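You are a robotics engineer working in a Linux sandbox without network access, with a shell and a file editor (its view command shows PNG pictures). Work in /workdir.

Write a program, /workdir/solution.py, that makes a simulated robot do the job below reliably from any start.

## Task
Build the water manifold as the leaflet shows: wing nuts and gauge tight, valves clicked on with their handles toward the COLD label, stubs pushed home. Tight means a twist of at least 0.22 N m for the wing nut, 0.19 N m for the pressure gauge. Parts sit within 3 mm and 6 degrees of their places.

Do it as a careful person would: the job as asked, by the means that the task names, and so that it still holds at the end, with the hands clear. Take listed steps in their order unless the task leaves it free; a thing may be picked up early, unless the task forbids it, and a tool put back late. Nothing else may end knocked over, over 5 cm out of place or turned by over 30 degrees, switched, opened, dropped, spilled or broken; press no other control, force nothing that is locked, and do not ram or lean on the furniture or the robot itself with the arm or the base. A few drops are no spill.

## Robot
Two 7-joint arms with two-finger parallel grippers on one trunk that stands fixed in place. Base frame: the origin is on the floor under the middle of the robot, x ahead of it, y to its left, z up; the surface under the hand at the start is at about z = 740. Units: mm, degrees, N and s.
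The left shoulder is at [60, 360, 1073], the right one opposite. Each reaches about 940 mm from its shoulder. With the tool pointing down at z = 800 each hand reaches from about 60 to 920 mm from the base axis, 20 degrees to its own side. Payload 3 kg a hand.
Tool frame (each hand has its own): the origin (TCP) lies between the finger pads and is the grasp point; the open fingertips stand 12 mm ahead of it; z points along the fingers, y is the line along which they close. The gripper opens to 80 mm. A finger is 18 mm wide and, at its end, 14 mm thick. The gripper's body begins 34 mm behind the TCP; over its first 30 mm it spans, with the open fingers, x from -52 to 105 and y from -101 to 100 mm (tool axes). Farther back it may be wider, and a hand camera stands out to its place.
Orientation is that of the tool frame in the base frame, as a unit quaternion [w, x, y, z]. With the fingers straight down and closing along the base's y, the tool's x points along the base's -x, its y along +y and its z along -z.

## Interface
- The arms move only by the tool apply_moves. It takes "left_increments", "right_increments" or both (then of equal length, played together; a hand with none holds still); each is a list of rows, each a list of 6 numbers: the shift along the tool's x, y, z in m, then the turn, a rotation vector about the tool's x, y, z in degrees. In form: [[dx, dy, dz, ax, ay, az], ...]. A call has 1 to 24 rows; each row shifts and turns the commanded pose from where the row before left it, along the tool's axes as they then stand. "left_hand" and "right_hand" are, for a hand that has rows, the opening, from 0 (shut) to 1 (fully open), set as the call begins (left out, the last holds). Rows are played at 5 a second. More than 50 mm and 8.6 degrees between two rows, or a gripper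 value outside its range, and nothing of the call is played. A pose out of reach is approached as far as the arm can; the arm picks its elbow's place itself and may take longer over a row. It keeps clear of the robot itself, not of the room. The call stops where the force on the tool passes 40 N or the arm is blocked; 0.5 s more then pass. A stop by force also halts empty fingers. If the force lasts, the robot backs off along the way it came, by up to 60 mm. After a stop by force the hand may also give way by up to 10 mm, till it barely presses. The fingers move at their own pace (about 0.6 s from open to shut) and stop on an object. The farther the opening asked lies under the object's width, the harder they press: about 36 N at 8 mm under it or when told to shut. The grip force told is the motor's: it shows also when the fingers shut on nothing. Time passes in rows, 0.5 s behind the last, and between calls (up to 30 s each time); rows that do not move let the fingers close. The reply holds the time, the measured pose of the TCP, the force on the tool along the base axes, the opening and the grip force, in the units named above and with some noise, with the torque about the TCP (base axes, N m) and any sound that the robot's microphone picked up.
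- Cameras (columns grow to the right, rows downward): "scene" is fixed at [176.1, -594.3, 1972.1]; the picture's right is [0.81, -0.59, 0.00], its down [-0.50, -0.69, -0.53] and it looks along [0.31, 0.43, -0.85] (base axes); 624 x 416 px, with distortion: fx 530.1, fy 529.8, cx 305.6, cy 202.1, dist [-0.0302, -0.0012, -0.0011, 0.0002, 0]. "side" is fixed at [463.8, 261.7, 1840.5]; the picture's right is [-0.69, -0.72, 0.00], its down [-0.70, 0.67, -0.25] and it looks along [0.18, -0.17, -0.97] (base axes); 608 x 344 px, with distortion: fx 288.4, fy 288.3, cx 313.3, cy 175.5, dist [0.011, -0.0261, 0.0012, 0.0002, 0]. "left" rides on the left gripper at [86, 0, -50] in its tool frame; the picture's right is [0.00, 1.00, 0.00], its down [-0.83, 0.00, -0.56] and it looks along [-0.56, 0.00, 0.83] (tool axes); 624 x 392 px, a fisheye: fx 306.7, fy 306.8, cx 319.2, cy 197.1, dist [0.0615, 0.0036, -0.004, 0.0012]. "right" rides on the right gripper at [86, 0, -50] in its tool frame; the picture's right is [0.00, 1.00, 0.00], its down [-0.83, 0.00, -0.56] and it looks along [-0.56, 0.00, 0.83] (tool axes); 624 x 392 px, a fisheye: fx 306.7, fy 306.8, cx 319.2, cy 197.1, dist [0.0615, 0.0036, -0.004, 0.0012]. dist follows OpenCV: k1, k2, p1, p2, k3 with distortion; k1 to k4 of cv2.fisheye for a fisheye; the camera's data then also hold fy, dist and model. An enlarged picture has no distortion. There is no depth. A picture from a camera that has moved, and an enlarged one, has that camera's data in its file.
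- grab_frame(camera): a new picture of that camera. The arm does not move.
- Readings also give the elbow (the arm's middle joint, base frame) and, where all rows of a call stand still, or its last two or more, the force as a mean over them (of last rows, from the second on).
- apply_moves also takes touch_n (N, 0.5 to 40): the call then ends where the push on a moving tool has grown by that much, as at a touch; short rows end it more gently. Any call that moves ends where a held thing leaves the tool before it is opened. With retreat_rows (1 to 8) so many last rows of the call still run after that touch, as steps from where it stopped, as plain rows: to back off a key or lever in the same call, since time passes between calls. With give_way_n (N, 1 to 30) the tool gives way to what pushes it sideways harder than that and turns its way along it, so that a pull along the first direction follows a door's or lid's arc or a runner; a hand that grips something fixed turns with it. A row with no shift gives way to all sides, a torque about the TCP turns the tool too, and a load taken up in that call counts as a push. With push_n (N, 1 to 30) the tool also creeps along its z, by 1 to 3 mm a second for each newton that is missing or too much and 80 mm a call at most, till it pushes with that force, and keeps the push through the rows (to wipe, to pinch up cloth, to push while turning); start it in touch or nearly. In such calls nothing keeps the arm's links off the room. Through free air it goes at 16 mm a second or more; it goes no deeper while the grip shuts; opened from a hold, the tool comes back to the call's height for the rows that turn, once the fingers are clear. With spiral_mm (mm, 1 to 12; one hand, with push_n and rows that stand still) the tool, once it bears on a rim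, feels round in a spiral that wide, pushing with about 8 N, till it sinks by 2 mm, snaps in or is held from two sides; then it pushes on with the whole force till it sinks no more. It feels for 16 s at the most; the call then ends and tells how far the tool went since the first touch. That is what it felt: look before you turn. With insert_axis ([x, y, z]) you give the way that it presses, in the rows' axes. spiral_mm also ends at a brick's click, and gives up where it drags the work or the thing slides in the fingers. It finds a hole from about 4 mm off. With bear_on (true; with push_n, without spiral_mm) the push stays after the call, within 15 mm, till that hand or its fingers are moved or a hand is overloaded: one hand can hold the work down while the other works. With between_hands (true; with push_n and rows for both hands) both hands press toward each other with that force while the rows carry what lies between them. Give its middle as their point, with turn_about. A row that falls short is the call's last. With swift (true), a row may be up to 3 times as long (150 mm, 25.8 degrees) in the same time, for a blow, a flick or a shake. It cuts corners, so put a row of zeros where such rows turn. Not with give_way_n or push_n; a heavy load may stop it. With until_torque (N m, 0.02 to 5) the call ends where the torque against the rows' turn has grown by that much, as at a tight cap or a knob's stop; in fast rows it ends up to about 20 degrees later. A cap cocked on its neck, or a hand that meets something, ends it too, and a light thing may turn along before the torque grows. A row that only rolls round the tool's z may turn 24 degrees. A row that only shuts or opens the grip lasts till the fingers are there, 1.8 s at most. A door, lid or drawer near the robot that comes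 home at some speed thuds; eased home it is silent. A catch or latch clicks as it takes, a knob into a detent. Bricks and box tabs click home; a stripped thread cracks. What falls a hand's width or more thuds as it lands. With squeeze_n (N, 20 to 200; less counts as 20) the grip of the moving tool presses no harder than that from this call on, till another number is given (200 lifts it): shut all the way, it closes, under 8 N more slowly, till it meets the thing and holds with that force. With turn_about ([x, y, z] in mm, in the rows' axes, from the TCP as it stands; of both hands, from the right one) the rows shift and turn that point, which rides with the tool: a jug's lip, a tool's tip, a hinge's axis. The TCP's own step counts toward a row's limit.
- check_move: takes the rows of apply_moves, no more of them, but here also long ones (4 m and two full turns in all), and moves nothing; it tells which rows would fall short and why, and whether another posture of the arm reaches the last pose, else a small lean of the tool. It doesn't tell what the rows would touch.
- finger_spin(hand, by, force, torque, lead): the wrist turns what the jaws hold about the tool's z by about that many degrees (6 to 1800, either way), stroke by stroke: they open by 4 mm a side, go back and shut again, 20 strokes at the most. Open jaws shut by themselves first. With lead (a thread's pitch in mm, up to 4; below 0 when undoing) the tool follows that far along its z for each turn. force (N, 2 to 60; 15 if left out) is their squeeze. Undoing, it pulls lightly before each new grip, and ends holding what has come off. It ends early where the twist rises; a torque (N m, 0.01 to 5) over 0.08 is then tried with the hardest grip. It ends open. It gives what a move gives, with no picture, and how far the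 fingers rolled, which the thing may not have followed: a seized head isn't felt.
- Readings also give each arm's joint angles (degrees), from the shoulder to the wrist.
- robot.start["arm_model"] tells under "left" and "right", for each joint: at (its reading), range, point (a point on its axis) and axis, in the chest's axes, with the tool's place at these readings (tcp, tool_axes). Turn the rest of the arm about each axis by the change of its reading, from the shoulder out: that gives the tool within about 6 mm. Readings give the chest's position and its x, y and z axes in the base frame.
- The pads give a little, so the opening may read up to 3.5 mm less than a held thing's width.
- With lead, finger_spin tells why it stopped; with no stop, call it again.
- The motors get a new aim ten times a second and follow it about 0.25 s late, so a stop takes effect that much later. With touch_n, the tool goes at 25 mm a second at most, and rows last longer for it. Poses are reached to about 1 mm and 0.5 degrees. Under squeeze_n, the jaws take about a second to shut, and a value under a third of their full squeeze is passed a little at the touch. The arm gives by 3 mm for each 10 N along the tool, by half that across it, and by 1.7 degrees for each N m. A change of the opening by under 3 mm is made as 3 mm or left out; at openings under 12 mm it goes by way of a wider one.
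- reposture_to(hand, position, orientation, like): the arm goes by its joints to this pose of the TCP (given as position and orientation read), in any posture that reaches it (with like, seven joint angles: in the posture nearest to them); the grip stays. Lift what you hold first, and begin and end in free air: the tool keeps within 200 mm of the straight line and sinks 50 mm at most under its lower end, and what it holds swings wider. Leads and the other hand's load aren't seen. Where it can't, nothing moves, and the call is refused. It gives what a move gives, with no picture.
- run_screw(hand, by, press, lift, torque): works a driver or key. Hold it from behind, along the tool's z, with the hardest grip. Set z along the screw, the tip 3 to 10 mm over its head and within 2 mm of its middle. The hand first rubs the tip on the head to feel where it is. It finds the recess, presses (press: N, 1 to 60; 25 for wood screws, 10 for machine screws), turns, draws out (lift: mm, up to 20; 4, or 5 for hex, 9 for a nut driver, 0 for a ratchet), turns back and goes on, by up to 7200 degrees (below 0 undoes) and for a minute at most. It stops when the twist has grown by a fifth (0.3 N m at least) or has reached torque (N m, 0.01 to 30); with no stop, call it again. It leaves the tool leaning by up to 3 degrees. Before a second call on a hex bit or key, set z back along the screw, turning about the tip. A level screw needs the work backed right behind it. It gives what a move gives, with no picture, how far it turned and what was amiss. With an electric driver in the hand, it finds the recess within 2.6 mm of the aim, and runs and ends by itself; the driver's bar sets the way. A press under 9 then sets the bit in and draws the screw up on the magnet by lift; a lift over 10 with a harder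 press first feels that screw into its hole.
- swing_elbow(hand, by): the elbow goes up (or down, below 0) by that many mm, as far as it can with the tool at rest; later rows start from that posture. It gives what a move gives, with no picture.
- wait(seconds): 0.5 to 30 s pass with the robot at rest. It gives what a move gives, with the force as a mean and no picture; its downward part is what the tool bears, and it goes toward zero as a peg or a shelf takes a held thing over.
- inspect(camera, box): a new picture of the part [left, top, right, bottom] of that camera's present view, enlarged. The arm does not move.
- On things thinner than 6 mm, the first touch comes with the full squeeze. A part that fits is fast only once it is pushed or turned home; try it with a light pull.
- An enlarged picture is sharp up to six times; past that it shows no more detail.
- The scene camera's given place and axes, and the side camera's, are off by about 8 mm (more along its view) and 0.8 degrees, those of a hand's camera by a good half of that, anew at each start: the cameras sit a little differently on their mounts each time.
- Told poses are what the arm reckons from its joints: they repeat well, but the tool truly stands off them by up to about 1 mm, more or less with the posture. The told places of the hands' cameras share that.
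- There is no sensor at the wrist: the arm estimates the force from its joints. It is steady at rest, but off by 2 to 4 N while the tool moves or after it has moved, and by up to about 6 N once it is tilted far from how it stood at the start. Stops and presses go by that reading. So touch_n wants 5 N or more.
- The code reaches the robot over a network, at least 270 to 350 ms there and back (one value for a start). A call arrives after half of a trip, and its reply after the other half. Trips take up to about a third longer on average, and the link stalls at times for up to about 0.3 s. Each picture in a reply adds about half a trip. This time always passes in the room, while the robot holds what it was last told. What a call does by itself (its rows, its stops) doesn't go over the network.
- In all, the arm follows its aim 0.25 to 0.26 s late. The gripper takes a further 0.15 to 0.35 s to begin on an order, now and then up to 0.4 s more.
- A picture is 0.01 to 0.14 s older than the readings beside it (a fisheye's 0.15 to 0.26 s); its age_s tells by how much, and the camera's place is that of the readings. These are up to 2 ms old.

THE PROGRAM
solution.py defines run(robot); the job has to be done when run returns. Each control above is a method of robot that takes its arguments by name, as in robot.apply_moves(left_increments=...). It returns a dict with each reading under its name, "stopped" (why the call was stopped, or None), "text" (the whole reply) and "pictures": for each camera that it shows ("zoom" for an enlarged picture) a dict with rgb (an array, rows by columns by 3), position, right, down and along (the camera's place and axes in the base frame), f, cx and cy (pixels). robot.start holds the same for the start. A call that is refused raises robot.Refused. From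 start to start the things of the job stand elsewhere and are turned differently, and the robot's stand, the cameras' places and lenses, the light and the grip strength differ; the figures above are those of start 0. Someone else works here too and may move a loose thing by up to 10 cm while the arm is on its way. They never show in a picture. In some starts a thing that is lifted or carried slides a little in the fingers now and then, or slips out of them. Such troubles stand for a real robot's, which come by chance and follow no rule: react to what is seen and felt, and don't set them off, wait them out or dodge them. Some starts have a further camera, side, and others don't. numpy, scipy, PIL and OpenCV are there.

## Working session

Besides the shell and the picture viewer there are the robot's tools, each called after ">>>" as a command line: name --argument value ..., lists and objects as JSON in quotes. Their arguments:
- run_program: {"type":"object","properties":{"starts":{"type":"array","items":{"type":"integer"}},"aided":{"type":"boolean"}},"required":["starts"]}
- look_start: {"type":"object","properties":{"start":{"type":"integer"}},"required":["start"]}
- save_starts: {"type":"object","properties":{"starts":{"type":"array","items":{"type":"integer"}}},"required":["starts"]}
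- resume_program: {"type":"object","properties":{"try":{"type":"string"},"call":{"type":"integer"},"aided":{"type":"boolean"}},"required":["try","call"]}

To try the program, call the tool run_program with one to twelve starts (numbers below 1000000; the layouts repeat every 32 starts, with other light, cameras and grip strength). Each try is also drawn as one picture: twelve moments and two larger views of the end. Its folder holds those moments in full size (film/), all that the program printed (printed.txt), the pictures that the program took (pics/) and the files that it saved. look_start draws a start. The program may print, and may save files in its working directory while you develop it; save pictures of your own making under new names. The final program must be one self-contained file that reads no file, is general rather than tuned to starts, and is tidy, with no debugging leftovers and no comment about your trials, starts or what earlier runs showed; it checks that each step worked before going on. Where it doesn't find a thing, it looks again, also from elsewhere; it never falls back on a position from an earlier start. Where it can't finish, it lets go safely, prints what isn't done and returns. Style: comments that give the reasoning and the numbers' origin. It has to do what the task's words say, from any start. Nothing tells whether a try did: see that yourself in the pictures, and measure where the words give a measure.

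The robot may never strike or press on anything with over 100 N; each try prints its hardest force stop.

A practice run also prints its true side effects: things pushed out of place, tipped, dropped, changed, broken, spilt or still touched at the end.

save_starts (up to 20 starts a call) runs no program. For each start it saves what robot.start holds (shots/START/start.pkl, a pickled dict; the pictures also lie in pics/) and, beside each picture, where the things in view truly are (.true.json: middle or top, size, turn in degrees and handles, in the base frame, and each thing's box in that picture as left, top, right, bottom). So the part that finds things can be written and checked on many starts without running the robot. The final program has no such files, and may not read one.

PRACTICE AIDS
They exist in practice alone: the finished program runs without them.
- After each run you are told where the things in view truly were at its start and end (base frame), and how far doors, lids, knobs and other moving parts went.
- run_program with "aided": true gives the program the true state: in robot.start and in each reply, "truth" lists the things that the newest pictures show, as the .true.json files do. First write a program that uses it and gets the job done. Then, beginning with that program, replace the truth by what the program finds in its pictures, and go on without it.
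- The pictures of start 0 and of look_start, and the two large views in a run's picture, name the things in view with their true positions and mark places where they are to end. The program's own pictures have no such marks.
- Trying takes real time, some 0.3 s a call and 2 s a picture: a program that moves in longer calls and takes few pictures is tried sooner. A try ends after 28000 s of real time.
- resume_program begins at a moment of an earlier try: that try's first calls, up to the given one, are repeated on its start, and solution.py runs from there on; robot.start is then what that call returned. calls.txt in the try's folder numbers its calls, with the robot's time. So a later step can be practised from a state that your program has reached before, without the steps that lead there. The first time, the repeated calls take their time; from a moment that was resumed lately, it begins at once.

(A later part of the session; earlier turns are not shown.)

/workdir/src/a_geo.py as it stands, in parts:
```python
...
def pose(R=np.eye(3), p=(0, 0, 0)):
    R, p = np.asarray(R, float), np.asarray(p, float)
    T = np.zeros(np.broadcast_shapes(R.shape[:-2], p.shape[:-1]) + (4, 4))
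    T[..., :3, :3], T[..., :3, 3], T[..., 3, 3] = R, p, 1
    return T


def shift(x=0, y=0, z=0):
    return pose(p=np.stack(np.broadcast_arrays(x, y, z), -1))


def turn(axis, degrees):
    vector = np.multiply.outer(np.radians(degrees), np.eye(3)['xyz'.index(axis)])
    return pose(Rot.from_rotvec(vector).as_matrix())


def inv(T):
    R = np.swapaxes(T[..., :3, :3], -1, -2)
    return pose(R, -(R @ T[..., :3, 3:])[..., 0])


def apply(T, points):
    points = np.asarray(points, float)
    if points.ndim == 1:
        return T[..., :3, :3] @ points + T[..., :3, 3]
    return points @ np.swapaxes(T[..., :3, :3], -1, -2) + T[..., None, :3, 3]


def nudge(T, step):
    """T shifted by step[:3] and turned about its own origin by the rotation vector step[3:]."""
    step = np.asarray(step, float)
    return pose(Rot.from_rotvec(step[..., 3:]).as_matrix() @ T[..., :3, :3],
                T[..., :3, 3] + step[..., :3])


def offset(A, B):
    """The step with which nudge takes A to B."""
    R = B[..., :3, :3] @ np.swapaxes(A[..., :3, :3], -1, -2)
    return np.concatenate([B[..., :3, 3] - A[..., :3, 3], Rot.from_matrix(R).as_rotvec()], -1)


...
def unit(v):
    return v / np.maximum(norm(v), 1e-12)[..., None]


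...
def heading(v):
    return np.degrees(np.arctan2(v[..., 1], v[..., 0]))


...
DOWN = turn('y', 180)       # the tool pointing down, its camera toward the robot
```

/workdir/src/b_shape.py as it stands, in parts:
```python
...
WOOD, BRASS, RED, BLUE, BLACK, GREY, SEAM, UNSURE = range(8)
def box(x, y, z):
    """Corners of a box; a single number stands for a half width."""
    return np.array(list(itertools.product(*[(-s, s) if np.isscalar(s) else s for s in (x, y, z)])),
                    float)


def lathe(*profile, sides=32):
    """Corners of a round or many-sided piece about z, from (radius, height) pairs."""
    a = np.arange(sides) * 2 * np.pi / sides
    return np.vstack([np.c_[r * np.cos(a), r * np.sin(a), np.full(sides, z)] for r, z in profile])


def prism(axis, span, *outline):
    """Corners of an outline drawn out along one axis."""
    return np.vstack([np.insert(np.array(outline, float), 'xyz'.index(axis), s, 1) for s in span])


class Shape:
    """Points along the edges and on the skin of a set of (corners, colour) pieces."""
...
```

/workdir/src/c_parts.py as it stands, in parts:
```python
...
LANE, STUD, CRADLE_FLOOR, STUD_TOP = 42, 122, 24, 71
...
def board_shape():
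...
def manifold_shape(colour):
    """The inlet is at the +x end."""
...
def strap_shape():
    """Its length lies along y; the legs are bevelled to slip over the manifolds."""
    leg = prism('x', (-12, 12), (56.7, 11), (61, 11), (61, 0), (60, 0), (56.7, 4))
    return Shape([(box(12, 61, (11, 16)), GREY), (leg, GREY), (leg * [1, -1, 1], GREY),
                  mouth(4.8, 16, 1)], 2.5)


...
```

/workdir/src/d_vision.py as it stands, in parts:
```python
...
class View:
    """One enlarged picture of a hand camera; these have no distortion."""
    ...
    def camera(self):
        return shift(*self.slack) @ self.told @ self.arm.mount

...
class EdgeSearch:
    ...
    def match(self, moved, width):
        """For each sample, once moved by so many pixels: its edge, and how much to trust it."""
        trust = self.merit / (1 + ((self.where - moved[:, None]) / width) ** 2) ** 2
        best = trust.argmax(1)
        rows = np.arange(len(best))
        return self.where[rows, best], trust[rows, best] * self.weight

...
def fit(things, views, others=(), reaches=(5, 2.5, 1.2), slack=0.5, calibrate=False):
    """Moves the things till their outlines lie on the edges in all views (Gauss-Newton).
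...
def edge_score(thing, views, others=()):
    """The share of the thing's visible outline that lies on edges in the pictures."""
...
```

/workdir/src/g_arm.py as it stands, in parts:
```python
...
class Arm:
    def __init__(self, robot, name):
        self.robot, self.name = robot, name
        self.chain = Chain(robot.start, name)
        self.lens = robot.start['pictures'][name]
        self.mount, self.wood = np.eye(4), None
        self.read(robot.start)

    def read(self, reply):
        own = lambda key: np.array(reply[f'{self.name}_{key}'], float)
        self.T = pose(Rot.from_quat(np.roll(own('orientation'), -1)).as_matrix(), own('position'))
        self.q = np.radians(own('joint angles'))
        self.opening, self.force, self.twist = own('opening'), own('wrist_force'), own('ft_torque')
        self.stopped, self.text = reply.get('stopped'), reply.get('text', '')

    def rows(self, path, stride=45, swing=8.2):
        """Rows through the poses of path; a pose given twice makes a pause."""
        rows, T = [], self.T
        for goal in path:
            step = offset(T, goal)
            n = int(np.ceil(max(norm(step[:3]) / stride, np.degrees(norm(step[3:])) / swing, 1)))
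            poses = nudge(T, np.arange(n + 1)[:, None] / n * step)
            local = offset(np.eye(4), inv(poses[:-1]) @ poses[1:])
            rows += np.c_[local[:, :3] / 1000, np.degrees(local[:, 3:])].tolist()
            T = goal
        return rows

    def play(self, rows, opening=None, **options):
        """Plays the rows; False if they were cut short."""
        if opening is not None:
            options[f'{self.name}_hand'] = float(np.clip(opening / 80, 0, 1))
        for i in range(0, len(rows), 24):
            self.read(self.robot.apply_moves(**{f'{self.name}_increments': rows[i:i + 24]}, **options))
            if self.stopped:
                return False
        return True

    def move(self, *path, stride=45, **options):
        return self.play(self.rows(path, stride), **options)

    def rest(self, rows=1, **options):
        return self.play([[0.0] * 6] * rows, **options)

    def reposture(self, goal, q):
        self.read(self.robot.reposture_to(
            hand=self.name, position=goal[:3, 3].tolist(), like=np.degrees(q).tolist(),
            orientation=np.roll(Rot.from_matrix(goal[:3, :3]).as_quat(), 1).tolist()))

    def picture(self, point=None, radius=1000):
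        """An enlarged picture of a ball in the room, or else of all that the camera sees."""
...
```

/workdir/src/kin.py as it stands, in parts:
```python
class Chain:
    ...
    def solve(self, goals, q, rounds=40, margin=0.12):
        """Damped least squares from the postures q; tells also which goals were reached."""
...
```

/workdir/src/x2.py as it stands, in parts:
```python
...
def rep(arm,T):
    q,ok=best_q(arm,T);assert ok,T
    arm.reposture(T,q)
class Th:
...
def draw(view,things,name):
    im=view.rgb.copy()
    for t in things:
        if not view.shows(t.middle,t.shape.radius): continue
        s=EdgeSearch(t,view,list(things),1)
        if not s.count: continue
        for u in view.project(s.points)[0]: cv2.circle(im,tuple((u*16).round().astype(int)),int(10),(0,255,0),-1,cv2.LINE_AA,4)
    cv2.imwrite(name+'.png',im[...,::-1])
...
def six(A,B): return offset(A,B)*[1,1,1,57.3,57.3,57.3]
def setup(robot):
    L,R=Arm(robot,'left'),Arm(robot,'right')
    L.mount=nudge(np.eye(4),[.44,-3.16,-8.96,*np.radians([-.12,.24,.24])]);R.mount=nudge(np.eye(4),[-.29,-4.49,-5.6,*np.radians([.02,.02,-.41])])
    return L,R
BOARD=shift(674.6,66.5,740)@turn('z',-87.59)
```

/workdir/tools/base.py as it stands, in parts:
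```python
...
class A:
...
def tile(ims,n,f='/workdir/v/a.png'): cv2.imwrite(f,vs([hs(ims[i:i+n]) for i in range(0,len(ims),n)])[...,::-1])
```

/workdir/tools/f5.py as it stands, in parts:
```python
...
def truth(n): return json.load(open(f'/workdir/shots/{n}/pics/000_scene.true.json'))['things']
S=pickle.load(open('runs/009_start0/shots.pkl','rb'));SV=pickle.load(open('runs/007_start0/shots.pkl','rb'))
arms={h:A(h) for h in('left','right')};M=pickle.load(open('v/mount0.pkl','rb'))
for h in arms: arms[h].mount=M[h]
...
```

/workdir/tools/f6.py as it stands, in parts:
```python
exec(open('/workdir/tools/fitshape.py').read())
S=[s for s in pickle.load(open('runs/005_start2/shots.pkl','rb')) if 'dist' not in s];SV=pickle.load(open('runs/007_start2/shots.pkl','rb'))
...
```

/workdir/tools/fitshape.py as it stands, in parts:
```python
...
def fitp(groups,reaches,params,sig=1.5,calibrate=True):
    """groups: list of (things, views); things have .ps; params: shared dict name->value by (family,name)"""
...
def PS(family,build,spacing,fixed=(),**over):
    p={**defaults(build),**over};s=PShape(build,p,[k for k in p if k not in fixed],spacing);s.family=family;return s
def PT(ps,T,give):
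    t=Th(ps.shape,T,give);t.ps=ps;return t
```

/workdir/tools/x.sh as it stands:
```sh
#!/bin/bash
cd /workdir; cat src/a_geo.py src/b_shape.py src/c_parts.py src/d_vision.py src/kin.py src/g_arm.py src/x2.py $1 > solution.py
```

View /workdir/v/a.png

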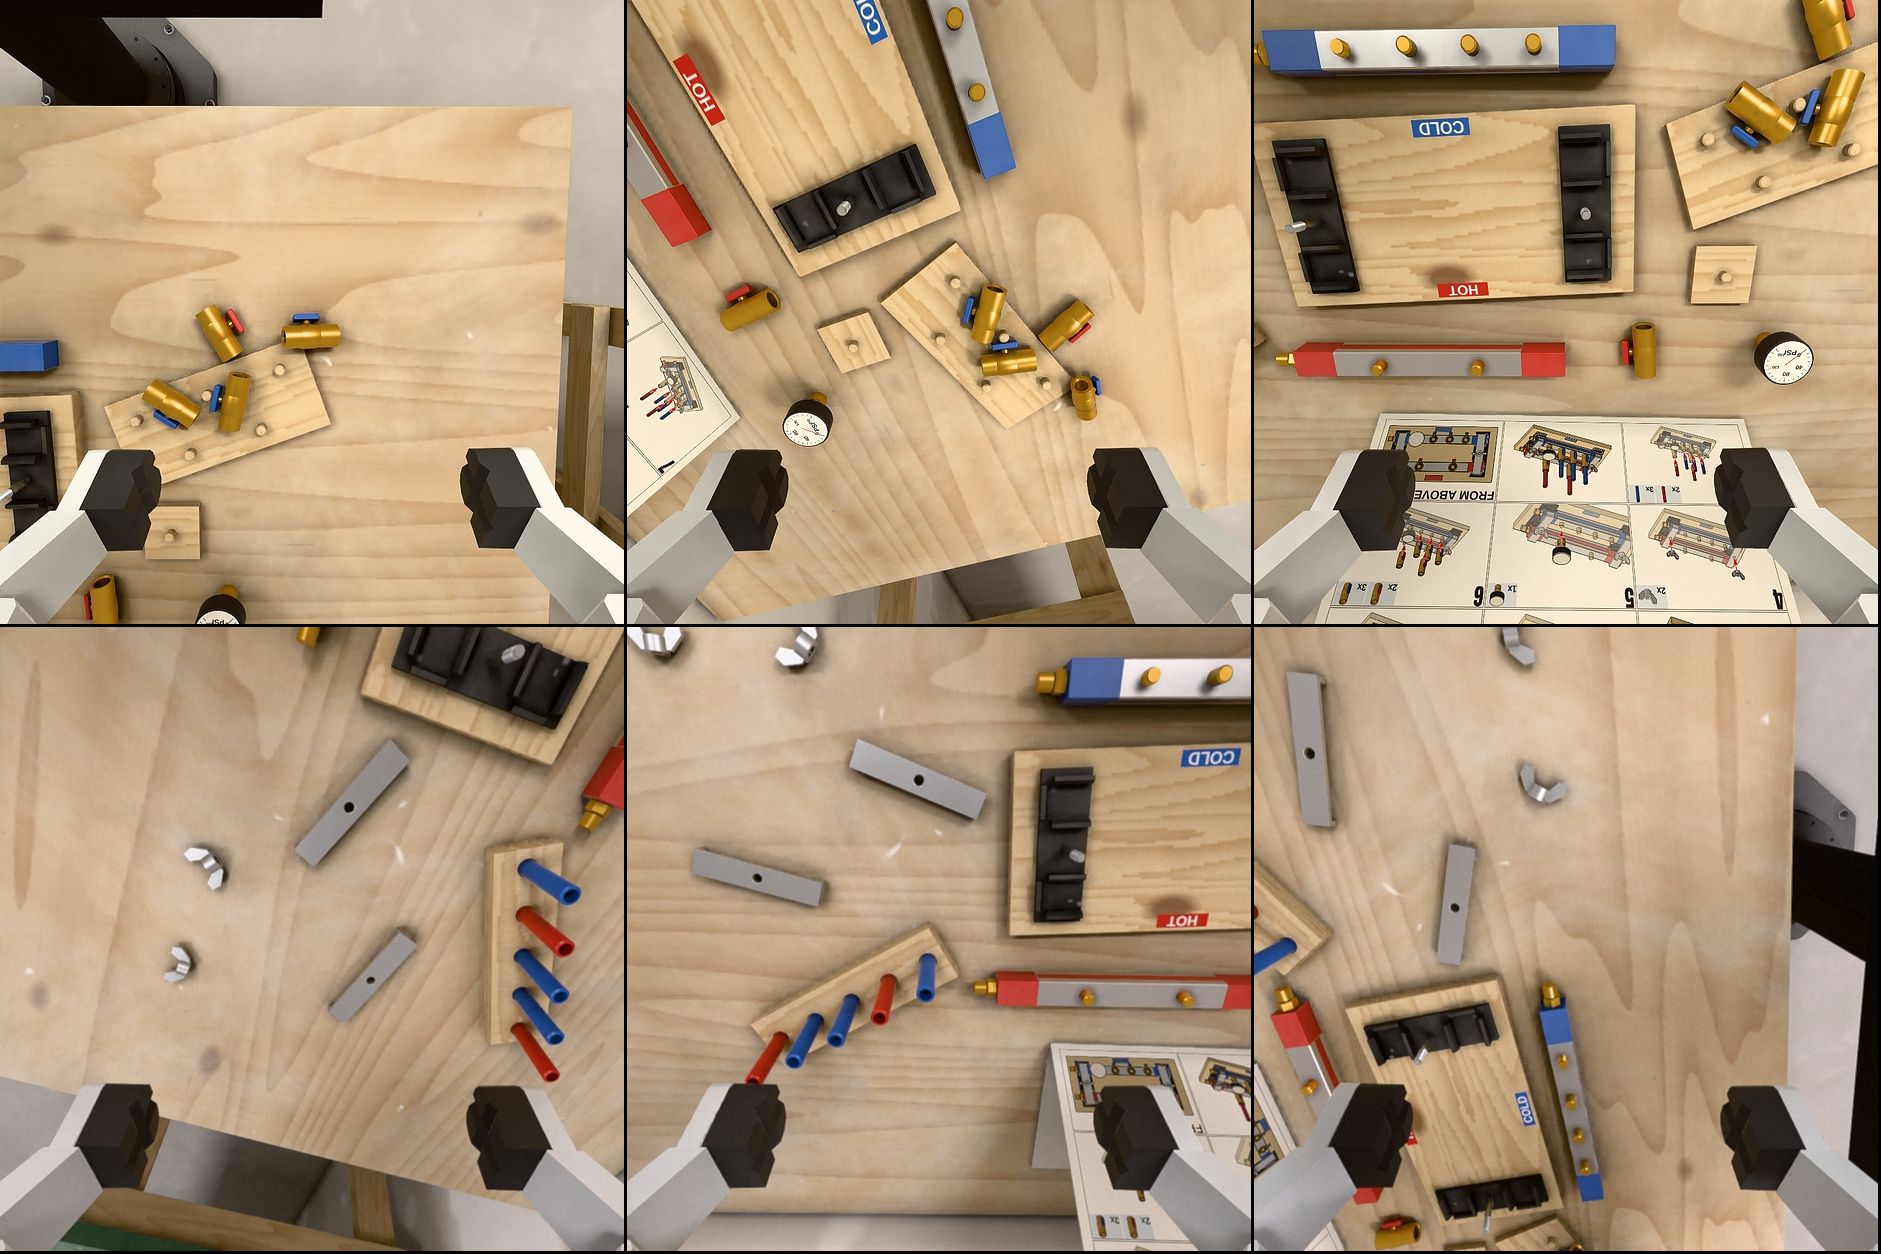

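```bash
cd /workdir && cat > tools/f7.py <<'E'
exec(open('/workdir/tools/fitshape.py').read())
S=pickle.load(open('runs/009_start0/shots.pkl','rb'));SV=pickle.load(open('runs/007_start0/shots.pkl','rb'))
arms={h:A(h) for h in('left','right')};M=pickle.load(open('v/mount0.pkl','rb'))
for h in arms: arms[h].mount=M[h]
VS=[View(s,arms[s['hand']]) for s in SV];V=[View(s,arms[s['hand']]) for s in S]
def ray(v,uv): return unit(v.camera[:3,:3]@np.r_[(np.array(uv)-v.centre)/v.f,1])
def onz(v,uv,z): d=ray(v,uv);return v.camera[:3,3]+d*(z-v.camera[2,3])/d[2]
def tri(obs):
    H=np.zeros((3,3));g=np.zeros(3)
    for v,uv in obs:
        d=ray(v,uv);P=np.eye(3)-np.outer(d,d);H+=P;g+=P@v.camera[:3,3]
    return np.linalg.solve(H,g)
o=lambda i,x,y:(VS[i],(x-627*[0,1,2,6,7,8].index(i)%(627*3) if False else x-627*([0,1,2,6,7,8].index(i)%3),y-627*([0,1,2,6,7,8].index(i)//3)))
print('leaflet corners',onz(*o(2,1381,414),740),onz(*o(2,1744,419),740),tri([o(2,1381,414),o(7,1051,1043)]),tri([o(2,1744,419),o(1,740,416)]),'rear',onz(*o(7,1031,1167),740))
print('grid',tri([o(2,1637,424),o(1,683,369)]))
C=[onz(*o(1,*p),750) for p in((955,242),(880,298),(1006,428))]+[onz(*o(0,*p),750) for p in((330,425),(105,406))];print(np.array(C))
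P=np.array([onz(*o(1,*p),760) for p in((955,284),(940,341),(986,386),(1045,384))]+[onz(*o(2,1799,105),760)]);print(P)
c=(C[0]+C[2])/2;a=heading(C[2]-C[1]);T=shift(c[0],c[1],740)@turn('z',a);print(apply(inv(T),P),apply(inv(T),np.array(C)))
C2=np.array([onz(*o(1,*p),750) for p in((818,325),(868,309),(891,357),(838,374))]);c2=C2.mean(0)
def pegs(lx=100,ly=45,h=10,r=6,top=22,px=64,py=22,qx=32):
    return [(box(lx,ly,(0,h)),WOOD)]+[(lathe((r,h),(r,top-1),(r-1,top),sides=16)+[x,y,0],WOOD) for x,y in((-px,py),(0,py),(px,py),(-qx,-py),(qx,-py))]
def peg1(l=30,h=10,r=6,top=22): return [(box(l,l,(0,h)),WOOD),(lathe((r,h),(r,top-1),(r-1,top),sides=16),WOOD)]
def rack(lx=117,ly=22,h=30): return [(box(lx,ly,(0,h)),WOOD)]
flat=(10,10,.01,1e-4,1e-4,.3)
L=apply(inv(T),P);Lc=apply(inv(T),np.array(C))
t1=PT(PS('pegs',pegs,3,lx=abs(Lc[0,0]),ly=abs(Lc[0,1]),px=abs(L[0,0]),py=L[0,1],qx=abs(L[1,0])),T,flat);t2=PT(PS('peg1',peg1,3),shift(c2[0],c2[1],740)@turn('z',heading(C2[1]-C2[0])),flat)
t3=PT(PS('rack',rack,3),shift(837,-261,740)@turn('z',-60),flat)
fitp([([t1,t2,t3],VS+V[:6]+V[14:])],(5,4,3,3,2,2,1.5,1,1),{},calibrate=False,sig=2)
tile([draw(v,[t1,t2,t3]) for v in(VS[1],VS[6],V[17])],3)
E
python tools/f7.py
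```

```text
leaflet corners [906.56 -44.76 740.  ] [916.45 381.85 740.  ] [901.42 -41.28 746.3 ] [924.51 386.51 728.98] rear [1097.11  -46.55  740.  ]
grid [798.03 229.34 902.33]
[[597.85 261.27 750.  ]
 [689.12 290.29 750.  ]
 [616.64 500.53 750.  ]
 [618.7  501.37 750.  ]
 [597.47 263.06 750.  ]]
[[611.19 298.26 760.  ]
 [647.26 353.67 760.  ]
 [619.39 425.55 760.  ]
 [557.36 445.67 760.  ]
 [584.5  372.64 760.  ]]
[[-79.42  23.21  20.  ]
 [-38.79 -28.96  20.  ]
 [ 38.25 -26.04  20.  ]
 [ 77.49  26.05  20.  ]
 [ -0.4   24.2   20.  ]] [[-110.04   47.87   10.  ]
 [-112.35  -47.87   10.  ]
 [ 110.04  -47.87   10.  ]
 [ 110.15  -50.09   10.  ]
 [-108.23   47.65   10.  ]]
pegs lx=109.61, ly=49.74, h=9.33, r=5.16, top=20.03?, px=80.14, py=25.84, qx=40.17?
peg1 l=29.85, h=9.70, r=5.03, top=19.09?
rack lx=114.17, ly=25.59, h=27.99
```

View /workdir/v/a.png

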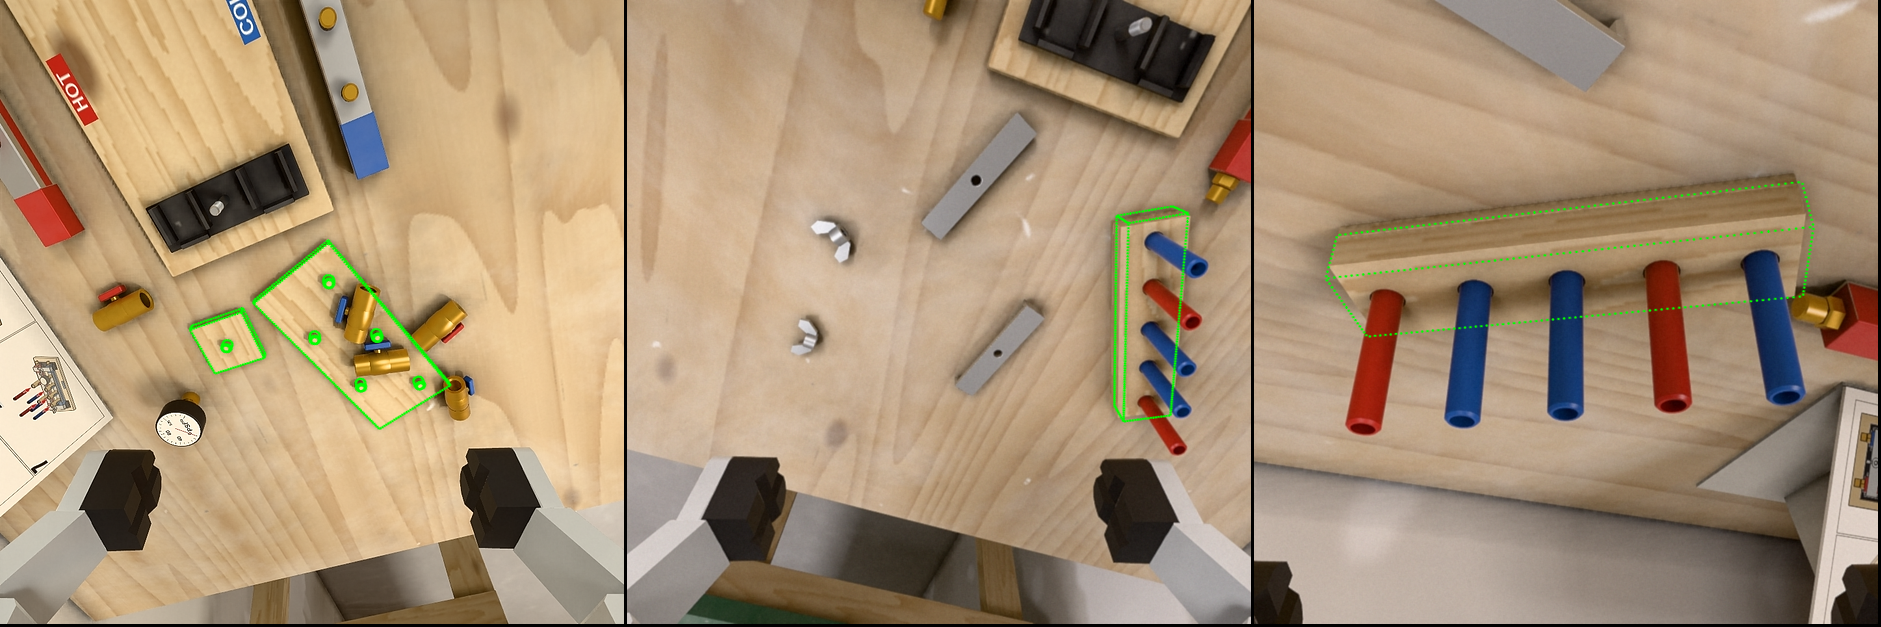

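```bash
cd /workdir && cat > tools/f8.py <<'E'
exec(open('/workdir/tools/fitshape.py').read())
S=pickle.load(open('runs/009_start0/shots.pkl','rb'));SV=pickle.load(open('runs/007_start0/shots.pkl','rb'))
arms={h:A(h) for h in('left','right')};M=pickle.load(open('v/mount0.pkl','rb'))
for h in arms: arms[h].mount=M[h]
VS=[View(s,arms[s['hand']]) for s in SV];V=[View(s,arms[s['hand']]) for s in S]
st=pickle.load(open('shots/0/start.pkl','rb'));p=dict(st['pictures']['scene']);K=np.array([[p['f'],0,p['cx']],[0,p['fy'],p['cy']],[0,0,1]])
p['rgb']=cv2.undistort(p['rgb'],K,np.array(p['dist']));a=A('scene');a.wood=(0.2,0.3);sv=View(p,a);sv.free[:]=1
def leaf(w=213,top=300,lean=95,rear=190): return [(prism('y',(-w,w),(0,0),(lean,top),(rear,0)),UNSURE)]
t=PT(PS('leaf',leaf,5),shift(908,170,740)@turn('z',-1.3),(10,10,.01,1e-4,1e-4,.3))
fitp([([t],VS+V+[sv])],(20,15,10,8,5,4,3,3,2),{},calibrate=False,sig=8)
print(t.T)
tile([draw(v,[t]) for v in(sv,VS[2],VS[7])],3)
E
python tools/f8.py
```

```text
leaf w=209.36?, top=276.28?, lean=105.60?, rear=195.74?
[[  1.     0.02  -0.   910.75]
 [ -0.02   1.     0.   167.96]
 [  0.    -0.     1.   740.  ]
 [  0.     0.     0.     1.  ]]
```

View /workdir/v/a.png

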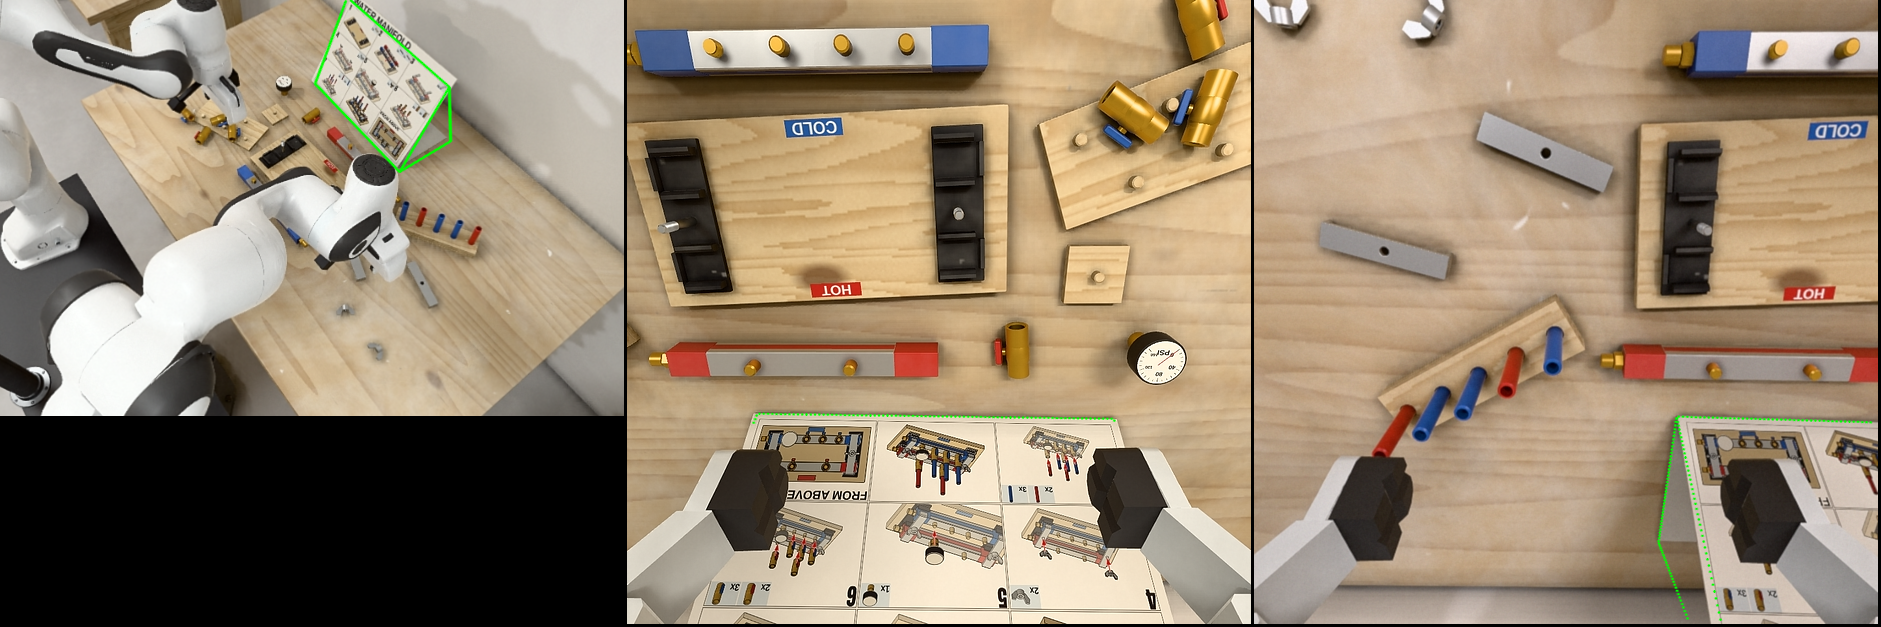

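```bash
cd /workdir && cat >> src/c_parts.py <<'E'


def peg_board_shape(x, y, *pegs):
    return Shape([(box(x, y, (0, 9.7)), WOOD)]
                 + [(lathe((5, 9.7), (5, 20), sides=16) + [*at, 0], WOOD) for at in pegs], 3)


def rack_shape():
    return Shape([(box(112, 25, (0, 33)), WOOD)], 4)


def leaflet_shape():
    """A tent card whose face leans back by 20 degrees."""
    return Shape([(prism('y', (-214, 214), (-100, 0), (12, 310), (96, 0)), GREY)], 8)
E
python - <<'E'
s=open('/workdir/src/g_arm.py').read()
s=s.replace("""        self.read(robot.start)
""","""        self.read(robot.start)
        self.aim = self.T       # the commanded pose, from which rows start
""")
s=s.replace("rows, T = [], self.T\n","rows, T = [], self.aim\n")
s=s.replace("""            if self.stopped:
                return False
        return True""","""            for row in np.array(rows[i:i + 24]):
                self.aim = self.aim @ nudge(np.eye(4), np.r_[1000 * row[:3], np.radians(row[3:])])
            if self.stopped or 'out of reach' in self.text or 'push_n' in options:
                self.aim = self.T
            if self.stopped or 'out of reach' in self.text:
                return False
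        return True""")
s=s.replace("""as_quat(), 1).tolist()))
""","""as_quat(), 1).tolist()))
        self.aim = self.T if self.stopped else goal
""")
open('/workdir/src/g_arm.py','w').write(s)
E
cat >> src/x2.py <<'E'
import re
def say(arm,tag,full=False):
    t=[p for p in arm.text.split('\n') if not re.match(r'(left|right)_|chest|t:|stops so far|right joints|left joints',p)]
    print(tag,'p',arm.T[:3,3],'F',arm.force,'M',arm.twist,'open',arm.opening,*[p[:200] for p in t])
def fixed(shape,T): return Th(shape,T,(3,3,.5,.002,.002,.02))
def assembly():
    return [fixed(board_shape(),BOARD),fixed(manifold_shape(BLUE),BOARD@shift(0,-LANE,24)),fixed(manifold_shape(RED),BOARD@shift(0,LANE,24))]
def pick(arm,th,tool,width,tag,others=(),hover=55):
    G=inv(tool)@th.T
    arm.move(shift(z=hover)@tool,opening=width+12)
    v=arm.picture(th.middle,th.shape.radius+25);T0=th.T;fit([th],[v],others,slack=.01);draw(v,[th],tag+'_pick');print(tag,'seen',six(T0,th.T),'score %.2f'%edge_score(th,[v],others))
    tool=shift(*(apply(th.T,apply(inv(G),[0,0,0]))-tool[:3,3]))@tool if abs(th.T[2,2])>2 else th.T@inv(G)
    arm.move(shift(z=25)@tool);arm.move(tool,touch_n=8);say(arm,tag+' down')
    arm.rest(opening=0);say(arm,tag+' shut')
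    G=inv(arm.aim)@th.T
    return G
def inhand(arm,th,G,scene,tag,radius=60):
    v=arm.picture(apply(arm.T@G,[0,0,0]) if radius<200 else None,radius);th.T=v.tool@G;th.give=np.array([3,3,3,.1,.1,.1]);fit([th]+scene,[v],slack=.01);draw(v,[th]+scene,tag+'_held')
    G2=inv(v.tool)@th.T;print(tag,'slid (tool axes)',six(G,G2),'score %.2f'%edge_score(th,[v],scene),'aim-told',six(arm.aim,v.tool)[:3]);return G2,inv(v.tool)@arm.aim
def lower(arm,goal,tag,force=8,fast=3,over=3):
    if offset(arm.aim,goal)[2]<-fast-1: arm.move(shift(z=fast)@goal,touch_n=force,stride=4);say(arm,tag+' near')
    if not arm.stopped: arm.move(shift(z=-over)@goal,touch_n=force,stride=1);say(arm,tag+' touch')
    print('   off',six(goal,arm.T))
E
cat > /tmp/e2.py <<'E'
def run(robot):
    L,R=setup(robot);R.wood=L.wood=None
    board,cold,hot=assembly();hot.T=shift(827.85,30.47,740)@turn('z',-90.33)
    tool=shift(*apply(hot.T,[50,0,37]))@turn('z',15)@turn('y',-30)@DOWN
    rep(R,shift(-30,0,110)@tool)
    G=pick(R,hot,tool,12.4,'hot')
    R.move(shift(z=15)@R.aim,stride=10);R.move(shift(-20,0,90)@R.aim);R.rest(3);say(R,'lifted')
    goal=board.T@shift(0,LANE,24)
    R.move(shift(z=80)@goal@inv(G),shift(z=30)@goal@inv(G));say(R,'over')
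    G,D=inhand(R,hot,G,[board,cold],'hot',1000)
    goal=board.T@shift(0,LANE,24);R.move(shift(z=17)@goal@inv(G)@D);lower(R,goal@inv(G)@D,'hot')
    R.rest(opening=26);R.move(shift(z=70)@R.aim);hot.T=goal;hot.give=np.array([3,3,3,.05,.05,.05])
    v=R.picture();fit([hot,board,cold],[v],slack=.01);draw(v,[hot,board,cold],'hot_done');print('placed',six(board.T@shift(0,LANE,24),hot.T))
    for i,(T,x) in enumerate(((shift(710.6,-346,740)@turn('z',-15.3),STUD),(shift(621,-189.7,740)@turn('z',-21),-STUD))):
        s=Th(strap_shape(),T);arm=R
        tool=s.T@shift(0,0,15)@turn('z',90)@DOWN
        rep(R,shift(z=160)@tool);G=pick(R,s,tool,24,'strap%d'%i)
        R.move(shift(z=130)@R.aim)
        goal=board.T@shift(x,0,41)@turn('z',180)
        if i: 
            R.move(shift(500,100,900)@R.aim@inv(pose(p=inv(R.aim)[:3,3]*0))@np.eye(4) if False else pose(R.aim[:3,:3],[520,60,885]))
            R.move(pose((goal@inv(G))[:3,:3],[600,170,885]))
        R.move(shift(z=85)@goal@inv(G),shift(z=35)@goal@inv(G));say(R,'over')
        G,D=inhand(R,s,G,[board,cold,hot],'strap%d'%i,100)
        goal=board.T@shift(x,0,41)@turn('z',180);R.move(shift(z=23)@goal@inv(G)@D);lower(R,goal@inv(G)@D,'strap')
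        R.rest(opening=36);R.move(shift(z=60)@R.aim);s.T=goal
        v=R.picture(s.middle,100);fit([s,hot,board,cold],[v],slack=.01);draw(v,[s,hot,board,cold],'strap%d_done'%i);print('placed',six(board.T@shift(x,0,41)@turn('z',180),s.T))
        R.move(shift(z=60)@R.aim)
E
tools/x.sh /tmp/e2.py
```

```text
(no output)
```

>>> resume_program --try "010_start0" --call 28

```text
start 0: the program crashed; ended at 41 s after 0 calls; force stops 2, the hardest at 40 N; side effects: none; picture: runs/011_start0/film.png
truly, at the start (base frame, mm): manifold backboard middle [674.0, 66.0, 775.0], turned -88.0 degrees; cold manifold middle [543.0, 60.0, 761.0], turned -89.0 degrees; pipe stub middle [791.0, -182.0, 793.0], turned -60.0 degrees; pipe stub middle [837.0, -261.0, 793.0], turned -60.0 degrees; pipe stub middle [860.0, -301.0, 793.0], turned -60.0 degrees; hot manifold middle [826.0, 18.0, 761.0], turned -90.0 degrees; pipe stub middle [814.0, -222.0, 793.0], turned -60.0 degrees; pipe stub middle [883.0, -341.0, 793.0], turned -60.0 degrees; clamp strap middle [710.0, -346.0, 748.0], turned -15.0 degrees; clamp strap middle [621.0, -190.0, 748.0], turned 159.0 degrees; shutoff valve middle [516.0, 479.0, 756.0], turned 155.0 degrees; shutoff valve middle [595.0, 335.0, 760.0], turned -38.0 degrees; shutoff valve middle [587.0, 397.0, 761.0], turned -108.0 degrees; shutoff valve middle [819.0, 250.0, 751.0], turned -90.0 degrees; shutoff valve middle [516.0, 390.0, 751.0], turned 115.0 degrees; wing nut middle [516.0, -286.0, 749.0], turned -37.0 degrees
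truly, at the end (base frame, mm): manifold backboard middle [674.0, 66.0, 775.0], turned -88.0 degrees; cold manifold middle [632.0, 53.0, 785.0], turned -88.0 degrees; pipe stub middle [791.0, -182.0, 793.0], turned -60.0 degrees; pipe stub middle [837.0, -261.0, 793.0], turned -60.0 degrees; pipe stub middle [860.0, -301.0, 793.0], turned -60.0 degrees; hot manifold middle [826.0, 18.0, 761.0], turned -90.0 degrees; pipe stub middle [814.0, -222.0, 793.0], turned -60.0 degrees; pipe stub middle [883.0, -341.0, 793.0], turned -60.0 degrees; clamp strap middle [710.0, -346.0, 748.0], turned -15.0 degrees; clamp strap middle [621.0, -190.0, 748.0], turned 159.0 degrees; shutoff valve middle [516.0, 479.0, 756.0], turned 155.0 degrees; shutoff valve middle [595.0, 335.0, 760.0], turned -38.0 degrees; shutoff valve middle [587.0, 397.0, 761.0], turned -108.0 degrees; shutoff valve middle [819.0, 250.0, 751.0], turned -90.0 degrees; shutoff valve middle [516.0, 390.0, 751.0], turned 115.0 degrees; wing nut middle [516.0, -286.0, 749.0], turned -37.0 degrees
Traceback (most recent call last):
  File "solution.py", line 648, in run
    L,R=setup(robot);R.wood=L.wood=None
        ~~~~~^^^^^^^
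  File "solution.py", line 620, in setup
    L,R=Arm(robot,'left'),Arm(robot,'right')
        ~~~^^^^^^^^^^^^^^
  File "solution.py", line 531, in __init__
    self.lens = robot.start['pictures'][name]
                ~~~~~~~~~~~~~~~~~~~~~~~^^^^^^
KeyError: 'left'
```

```bash
cd /workdir && python - <<'E'
s=open('/workdir/src/x2.py').read()
s=s.replace("def setup(robot):\n","def setup(robot,n=0):\n    st=pickle.load(open('/workdir/shots/%d/start.pkl'%n,'rb'));robot.start={**robot.start,**{k:st[k] for k in('pictures','arm_model','chest axes','chest position')}}\n")
open('/workdir/src/x2.py','w').write(s)
E
tools/x.sh /tmp/e2.py
```

```text
(no output)
```

>>> resume_program --try "010_start0" --call 28

```text
start 0: the program ran to its end; ended at 132 s after 51 calls; force stops 0; side effects: none; picture: runs/012_start0/film.png
truly, at the start (base frame, mm): manifold backboard middle [674.0, 66.0, 775.0], turned -88.0 degrees; cold manifold middle [543.0, 60.0, 761.0], turned -89.0 degrees; pipe stub middle [791.0, -182.0, 793.0], turned -60.0 degrees; pipe stub middle [837.0, -261.0, 793.0], turned -60.0 degrees; pipe stub middle [860.0, -301.0, 793.0], turned -60.0 degrees; hot manifold middle [826.0, 18.0, 761.0], turned -90.0 degrees; pipe stub middle [814.0, -222.0, 793.0], turned -60.0 degrees; pipe stub middle [883.0, -341.0, 793.0], turned -60.0 degrees; clamp strap middle [710.0, -346.0, 748.0], turned -15.0 degrees; clamp strap middle [621.0, -190.0, 748.0], turned 159.0 degrees; shutoff valve middle [516.0, 479.0, 756.0], turned 155.0 degrees; shutoff valve middle [595.0, 335.0, 760.0], turned -38.0 degrees; shutoff valve middle [587.0, 397.0, 761.0], turned -108.0 degrees; shutoff valve middle [819.0, 250.0, 751.0], turned -90.0 degrees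; shutoff valve middle [516.0, 390.0, 751.0], turned 115.0 degrees; wing nut middle [516.0, -286.0, 749.0], turned -37.0 degrees
truly, at the end (base frame, mm): manifold backboard middle [674.0, 66.0, 775.0], turned -88.0 degrees; cold manifold middle [632.0, 53.0, 785.0], turned -88.0 degrees; pipe stub middle [791.0, -182.0, 793.0], turned -60.0 degrees; pipe stub middle [837.0, -261.0, 793.0], turned -60.0 degrees; pipe stub middle [860.0, -301.0, 793.0], turned -60.0 degrees; hot manifold middle [717.0, 56.0, 785.0], turned -88.0 degrees; pipe stub middle [814.0, -222.0, 793.0], turned -60.0 degrees; pipe stub middle [883.0, -341.0, 793.0], turned -60.0 degrees; clamp strap middle [684.0, -55.0, 807.0], turned 92.0 degrees; clamp strap middle [664.0, 180.0, 804.0], turned 54.0 degrees; shutoff valve middle [516.0, 479.0, 756.0], turned 155.0 degrees; shutoff valve middle [595.0, 335.0, 760.0], turned -38.0 degrees; shutoff valve middle [587.0, 397.0, 761.0], turned -108.0 degrees; shutoff valve middle [819.0, 250.0, 751.0], turned -90.0 degrees; shutoff valve middle [516.0, 390.0, 751.0], turned 115.0 degrees; wing nut middle [516.0, -286.0, 749.0], turned -37.0 degrees
now lies on the row's line, as far along as the tool got
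hot shut p [825.9 -19.7 783.2] F [-0.4  6.   1.9] M [-0.45  0.08 -0.24] open 12.2
lifted p [806.1 -19.5 887.9] F [-0.8  3.1 -4.5] M [-0.47 -0.07 -0.22] open 12.2
over p [718.5  18.2 836.7] F [ 0.1  3.1 -2.8] M [-0.51  0.06 -0.18] open 12.2
hot slid (tool axes) [ 1.3   0.67  0.39  0.2   1.58 -0.72] score 0.75 aim-told [-0.38 -0.05  0.13]
hot near p [718.5  17.8 810. ] F [ 0.4  1.6 -1.5] M [-0.32  0.26 -0.17] open 12.2
hot touch p [718.7  17.6 807.6] F [-2.2  2.7  4.9] M [-0.27  0.02 -0.31] open 12.2
   off [-0.18 -0.37  0.37  0.18 -0.29 -0.01]
placed [ 0.56  0.1  -0.18  0.05  0.08  0.03]
strap0 seen [-0.17  1.75 -0.6  -0.08  0.02  0.02] score 0.63
strap0 down p [ 710.5 -344.   754.7] F [-1.2  1.4 -0.8] M [-0.24 -0.23  0.04] open 36.2
strap0 shut p [ 710.4 -344.1  754.9] F [-0.9  1.9  0.4] M [-0.33 -0.19  0.06] open 23.7
over p [679.1 -55.5 831.6] F [-1.6  1.7 -1.9] M [-0.2  -0.34 -0.01] open 23.7
strap0 slid (tool axes) [ 0.08 -0.06 -0.08  0.4   0.61  0.13] score 0.49 aim-told [ 0.01  0.62 -0.72]
strap near p [680.6 -55.4 814.7] F [-1.5  2.7 -1. ] M [-0.3  -0.24 -0.06] open 23.7 stopped in row 4 (right hand): the force on the tool changed by as much as was asked; the commanded pose now lies on the row's line, as far along as the tool got
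   off [ 0.89  0.04 17.88  0.03 -0.16 -0.11]
placed [ 1.86  0.48 18.82 -1.62 18.48  0.06]
strap1 seen [ 0.42  1.58 -0.44 -0.08  0.03 -0.14] score 0.64
strap1 down p [ 621.5 -188.2  754.2] F [-2.1  2.1 -1. ] M [-0.18 -0.34  0.05] open 35.5
strap1 shut p [ 621.3 -188.1  754.3] F [-2.4  2.2 -1.1] M [-0.2  -0.38  0.01] open 23.7
over p [656.6 184.9 881.9] F [ 0.2  2.6 -2.3] M [-0.32 -0.04 -0.02] open 23.7 right hand out of reach, approached as far as the arm can: row 2 (row 2: the arm is stretched; short by 13.0 mm and 0.0 degrees)
strap1 slid (tool axes) [ 1.64  0.07 -0.8   0.04 -0.02  0.21] score 0.70 aim-told [-0.2   0.06 -0.37]
strap near p [658.9 183.8 852. ] F [ 1.1  1.2 -2.4] M [-0.22  0.04  0.02] open 23.7 right hand out of reach, approached as far as the arm can: row 6 (row 6: the arm is stretched; short by 5.0 mm and 0.0 degrees)
strap touch p [660.4 182.6 814.3] F [-0.8  1.5  0.1] M [-0.32 -0.27  0.  ] open 23.7 stopped in row 24 (right hand): the force on the tool changed by as much as was asked; the commanded pose now lies on the row's line, as far along as the tool got
   off [-8.17 -5.29 18.79  0.65 -0.68 -0.25]
placed [-0.56 -2.16 -2.59 -3.64 -1.92  1.19]
```

```bash
cd /workdir && python - <<'E'
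import cv2,numpy as np
cv2.imwrite('v/a.png',np.hstack([cv2.imread('runs/012_start0/%s.png'%n) for n in('strap0_pick','strap0_held','strap0_done')]))
E
head -3 runs/012_start0/printed.txt | cut -c1-300; cat runs/012_start0/calls.txt | tr '\n' ';' | cut -c600-
```

```text
hot seen [-1.45  0.04  0.35 -0.09 -0.   -0.09] score 0.84
hot down p [826.6 -18.7 783.2] F [-0.7  3.8  0.3] M [-0.29 -0.02 -0.17] open 24.0 stopped in row 1 (right hand): the force on the tool changed by as much as was asked; the commanded pose now lies on the row's line, as far along as the tool got
hot shut p [825.9 -19.7 783.2] F [-0.4  6.   1.9] M [-0.45  0.08 -0.24] open 12.2
posture_to;30 46.9 s apply_moves;31 47.2 s inspect;32 48.6 s apply_moves;33 50.7 s apply_moves;34 52.2 s apply_moves;35 53.5 s apply_moves;36 55.1 s apply_moves;37 56.5 s apply_moves;38 58.4 s apply_moves;39 58.8 s inspect;40 60.2 s apply_moves;41 61.8 s apply_moves;42 64.1 s apply_moves;43 66.2 s apply_moves;44 67.5 s apply_moves;45 67.8 s inspect;46 71.1 s reposture_to;47 72.7 s apply_moves;48 73.1 s inspect;49 74.5 s apply_moves;50 76.4 s apply_moves;51 77.9 s apply_moves;52 79.5 s apply_moves;53 83.5 s apply_moves;54 83.9 s inspect;55 85.3 s apply_moves;56 86.9 s apply_moves;57 88.2 s apply_moves;58 89.5 s apply_moves;59 89.8 s inspect;60 91.5 s apply_moves;61 94.8 s reposture_to;62 96.4 s apply_moves;63 96.8 s inspect;64 98.1 s apply_moves;65 100.0 s apply_moves;66 101.6 s apply_moves;67 103.1 s apply_moves;68 105.1 s apply_moves;69 108.8 s apply_moves;70 110.5 s apply_moves;71 110.9 s inspect;72 112.6 s apply_moves;73 114.9 s apply_moves;74 121.5 s apply_moves;75 127.3 s apply_moves;76 128.7 s apply_moves;77 130.0 s apply_moves;78 130.3 s inspect;79 132.2 s apply_moves;
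```

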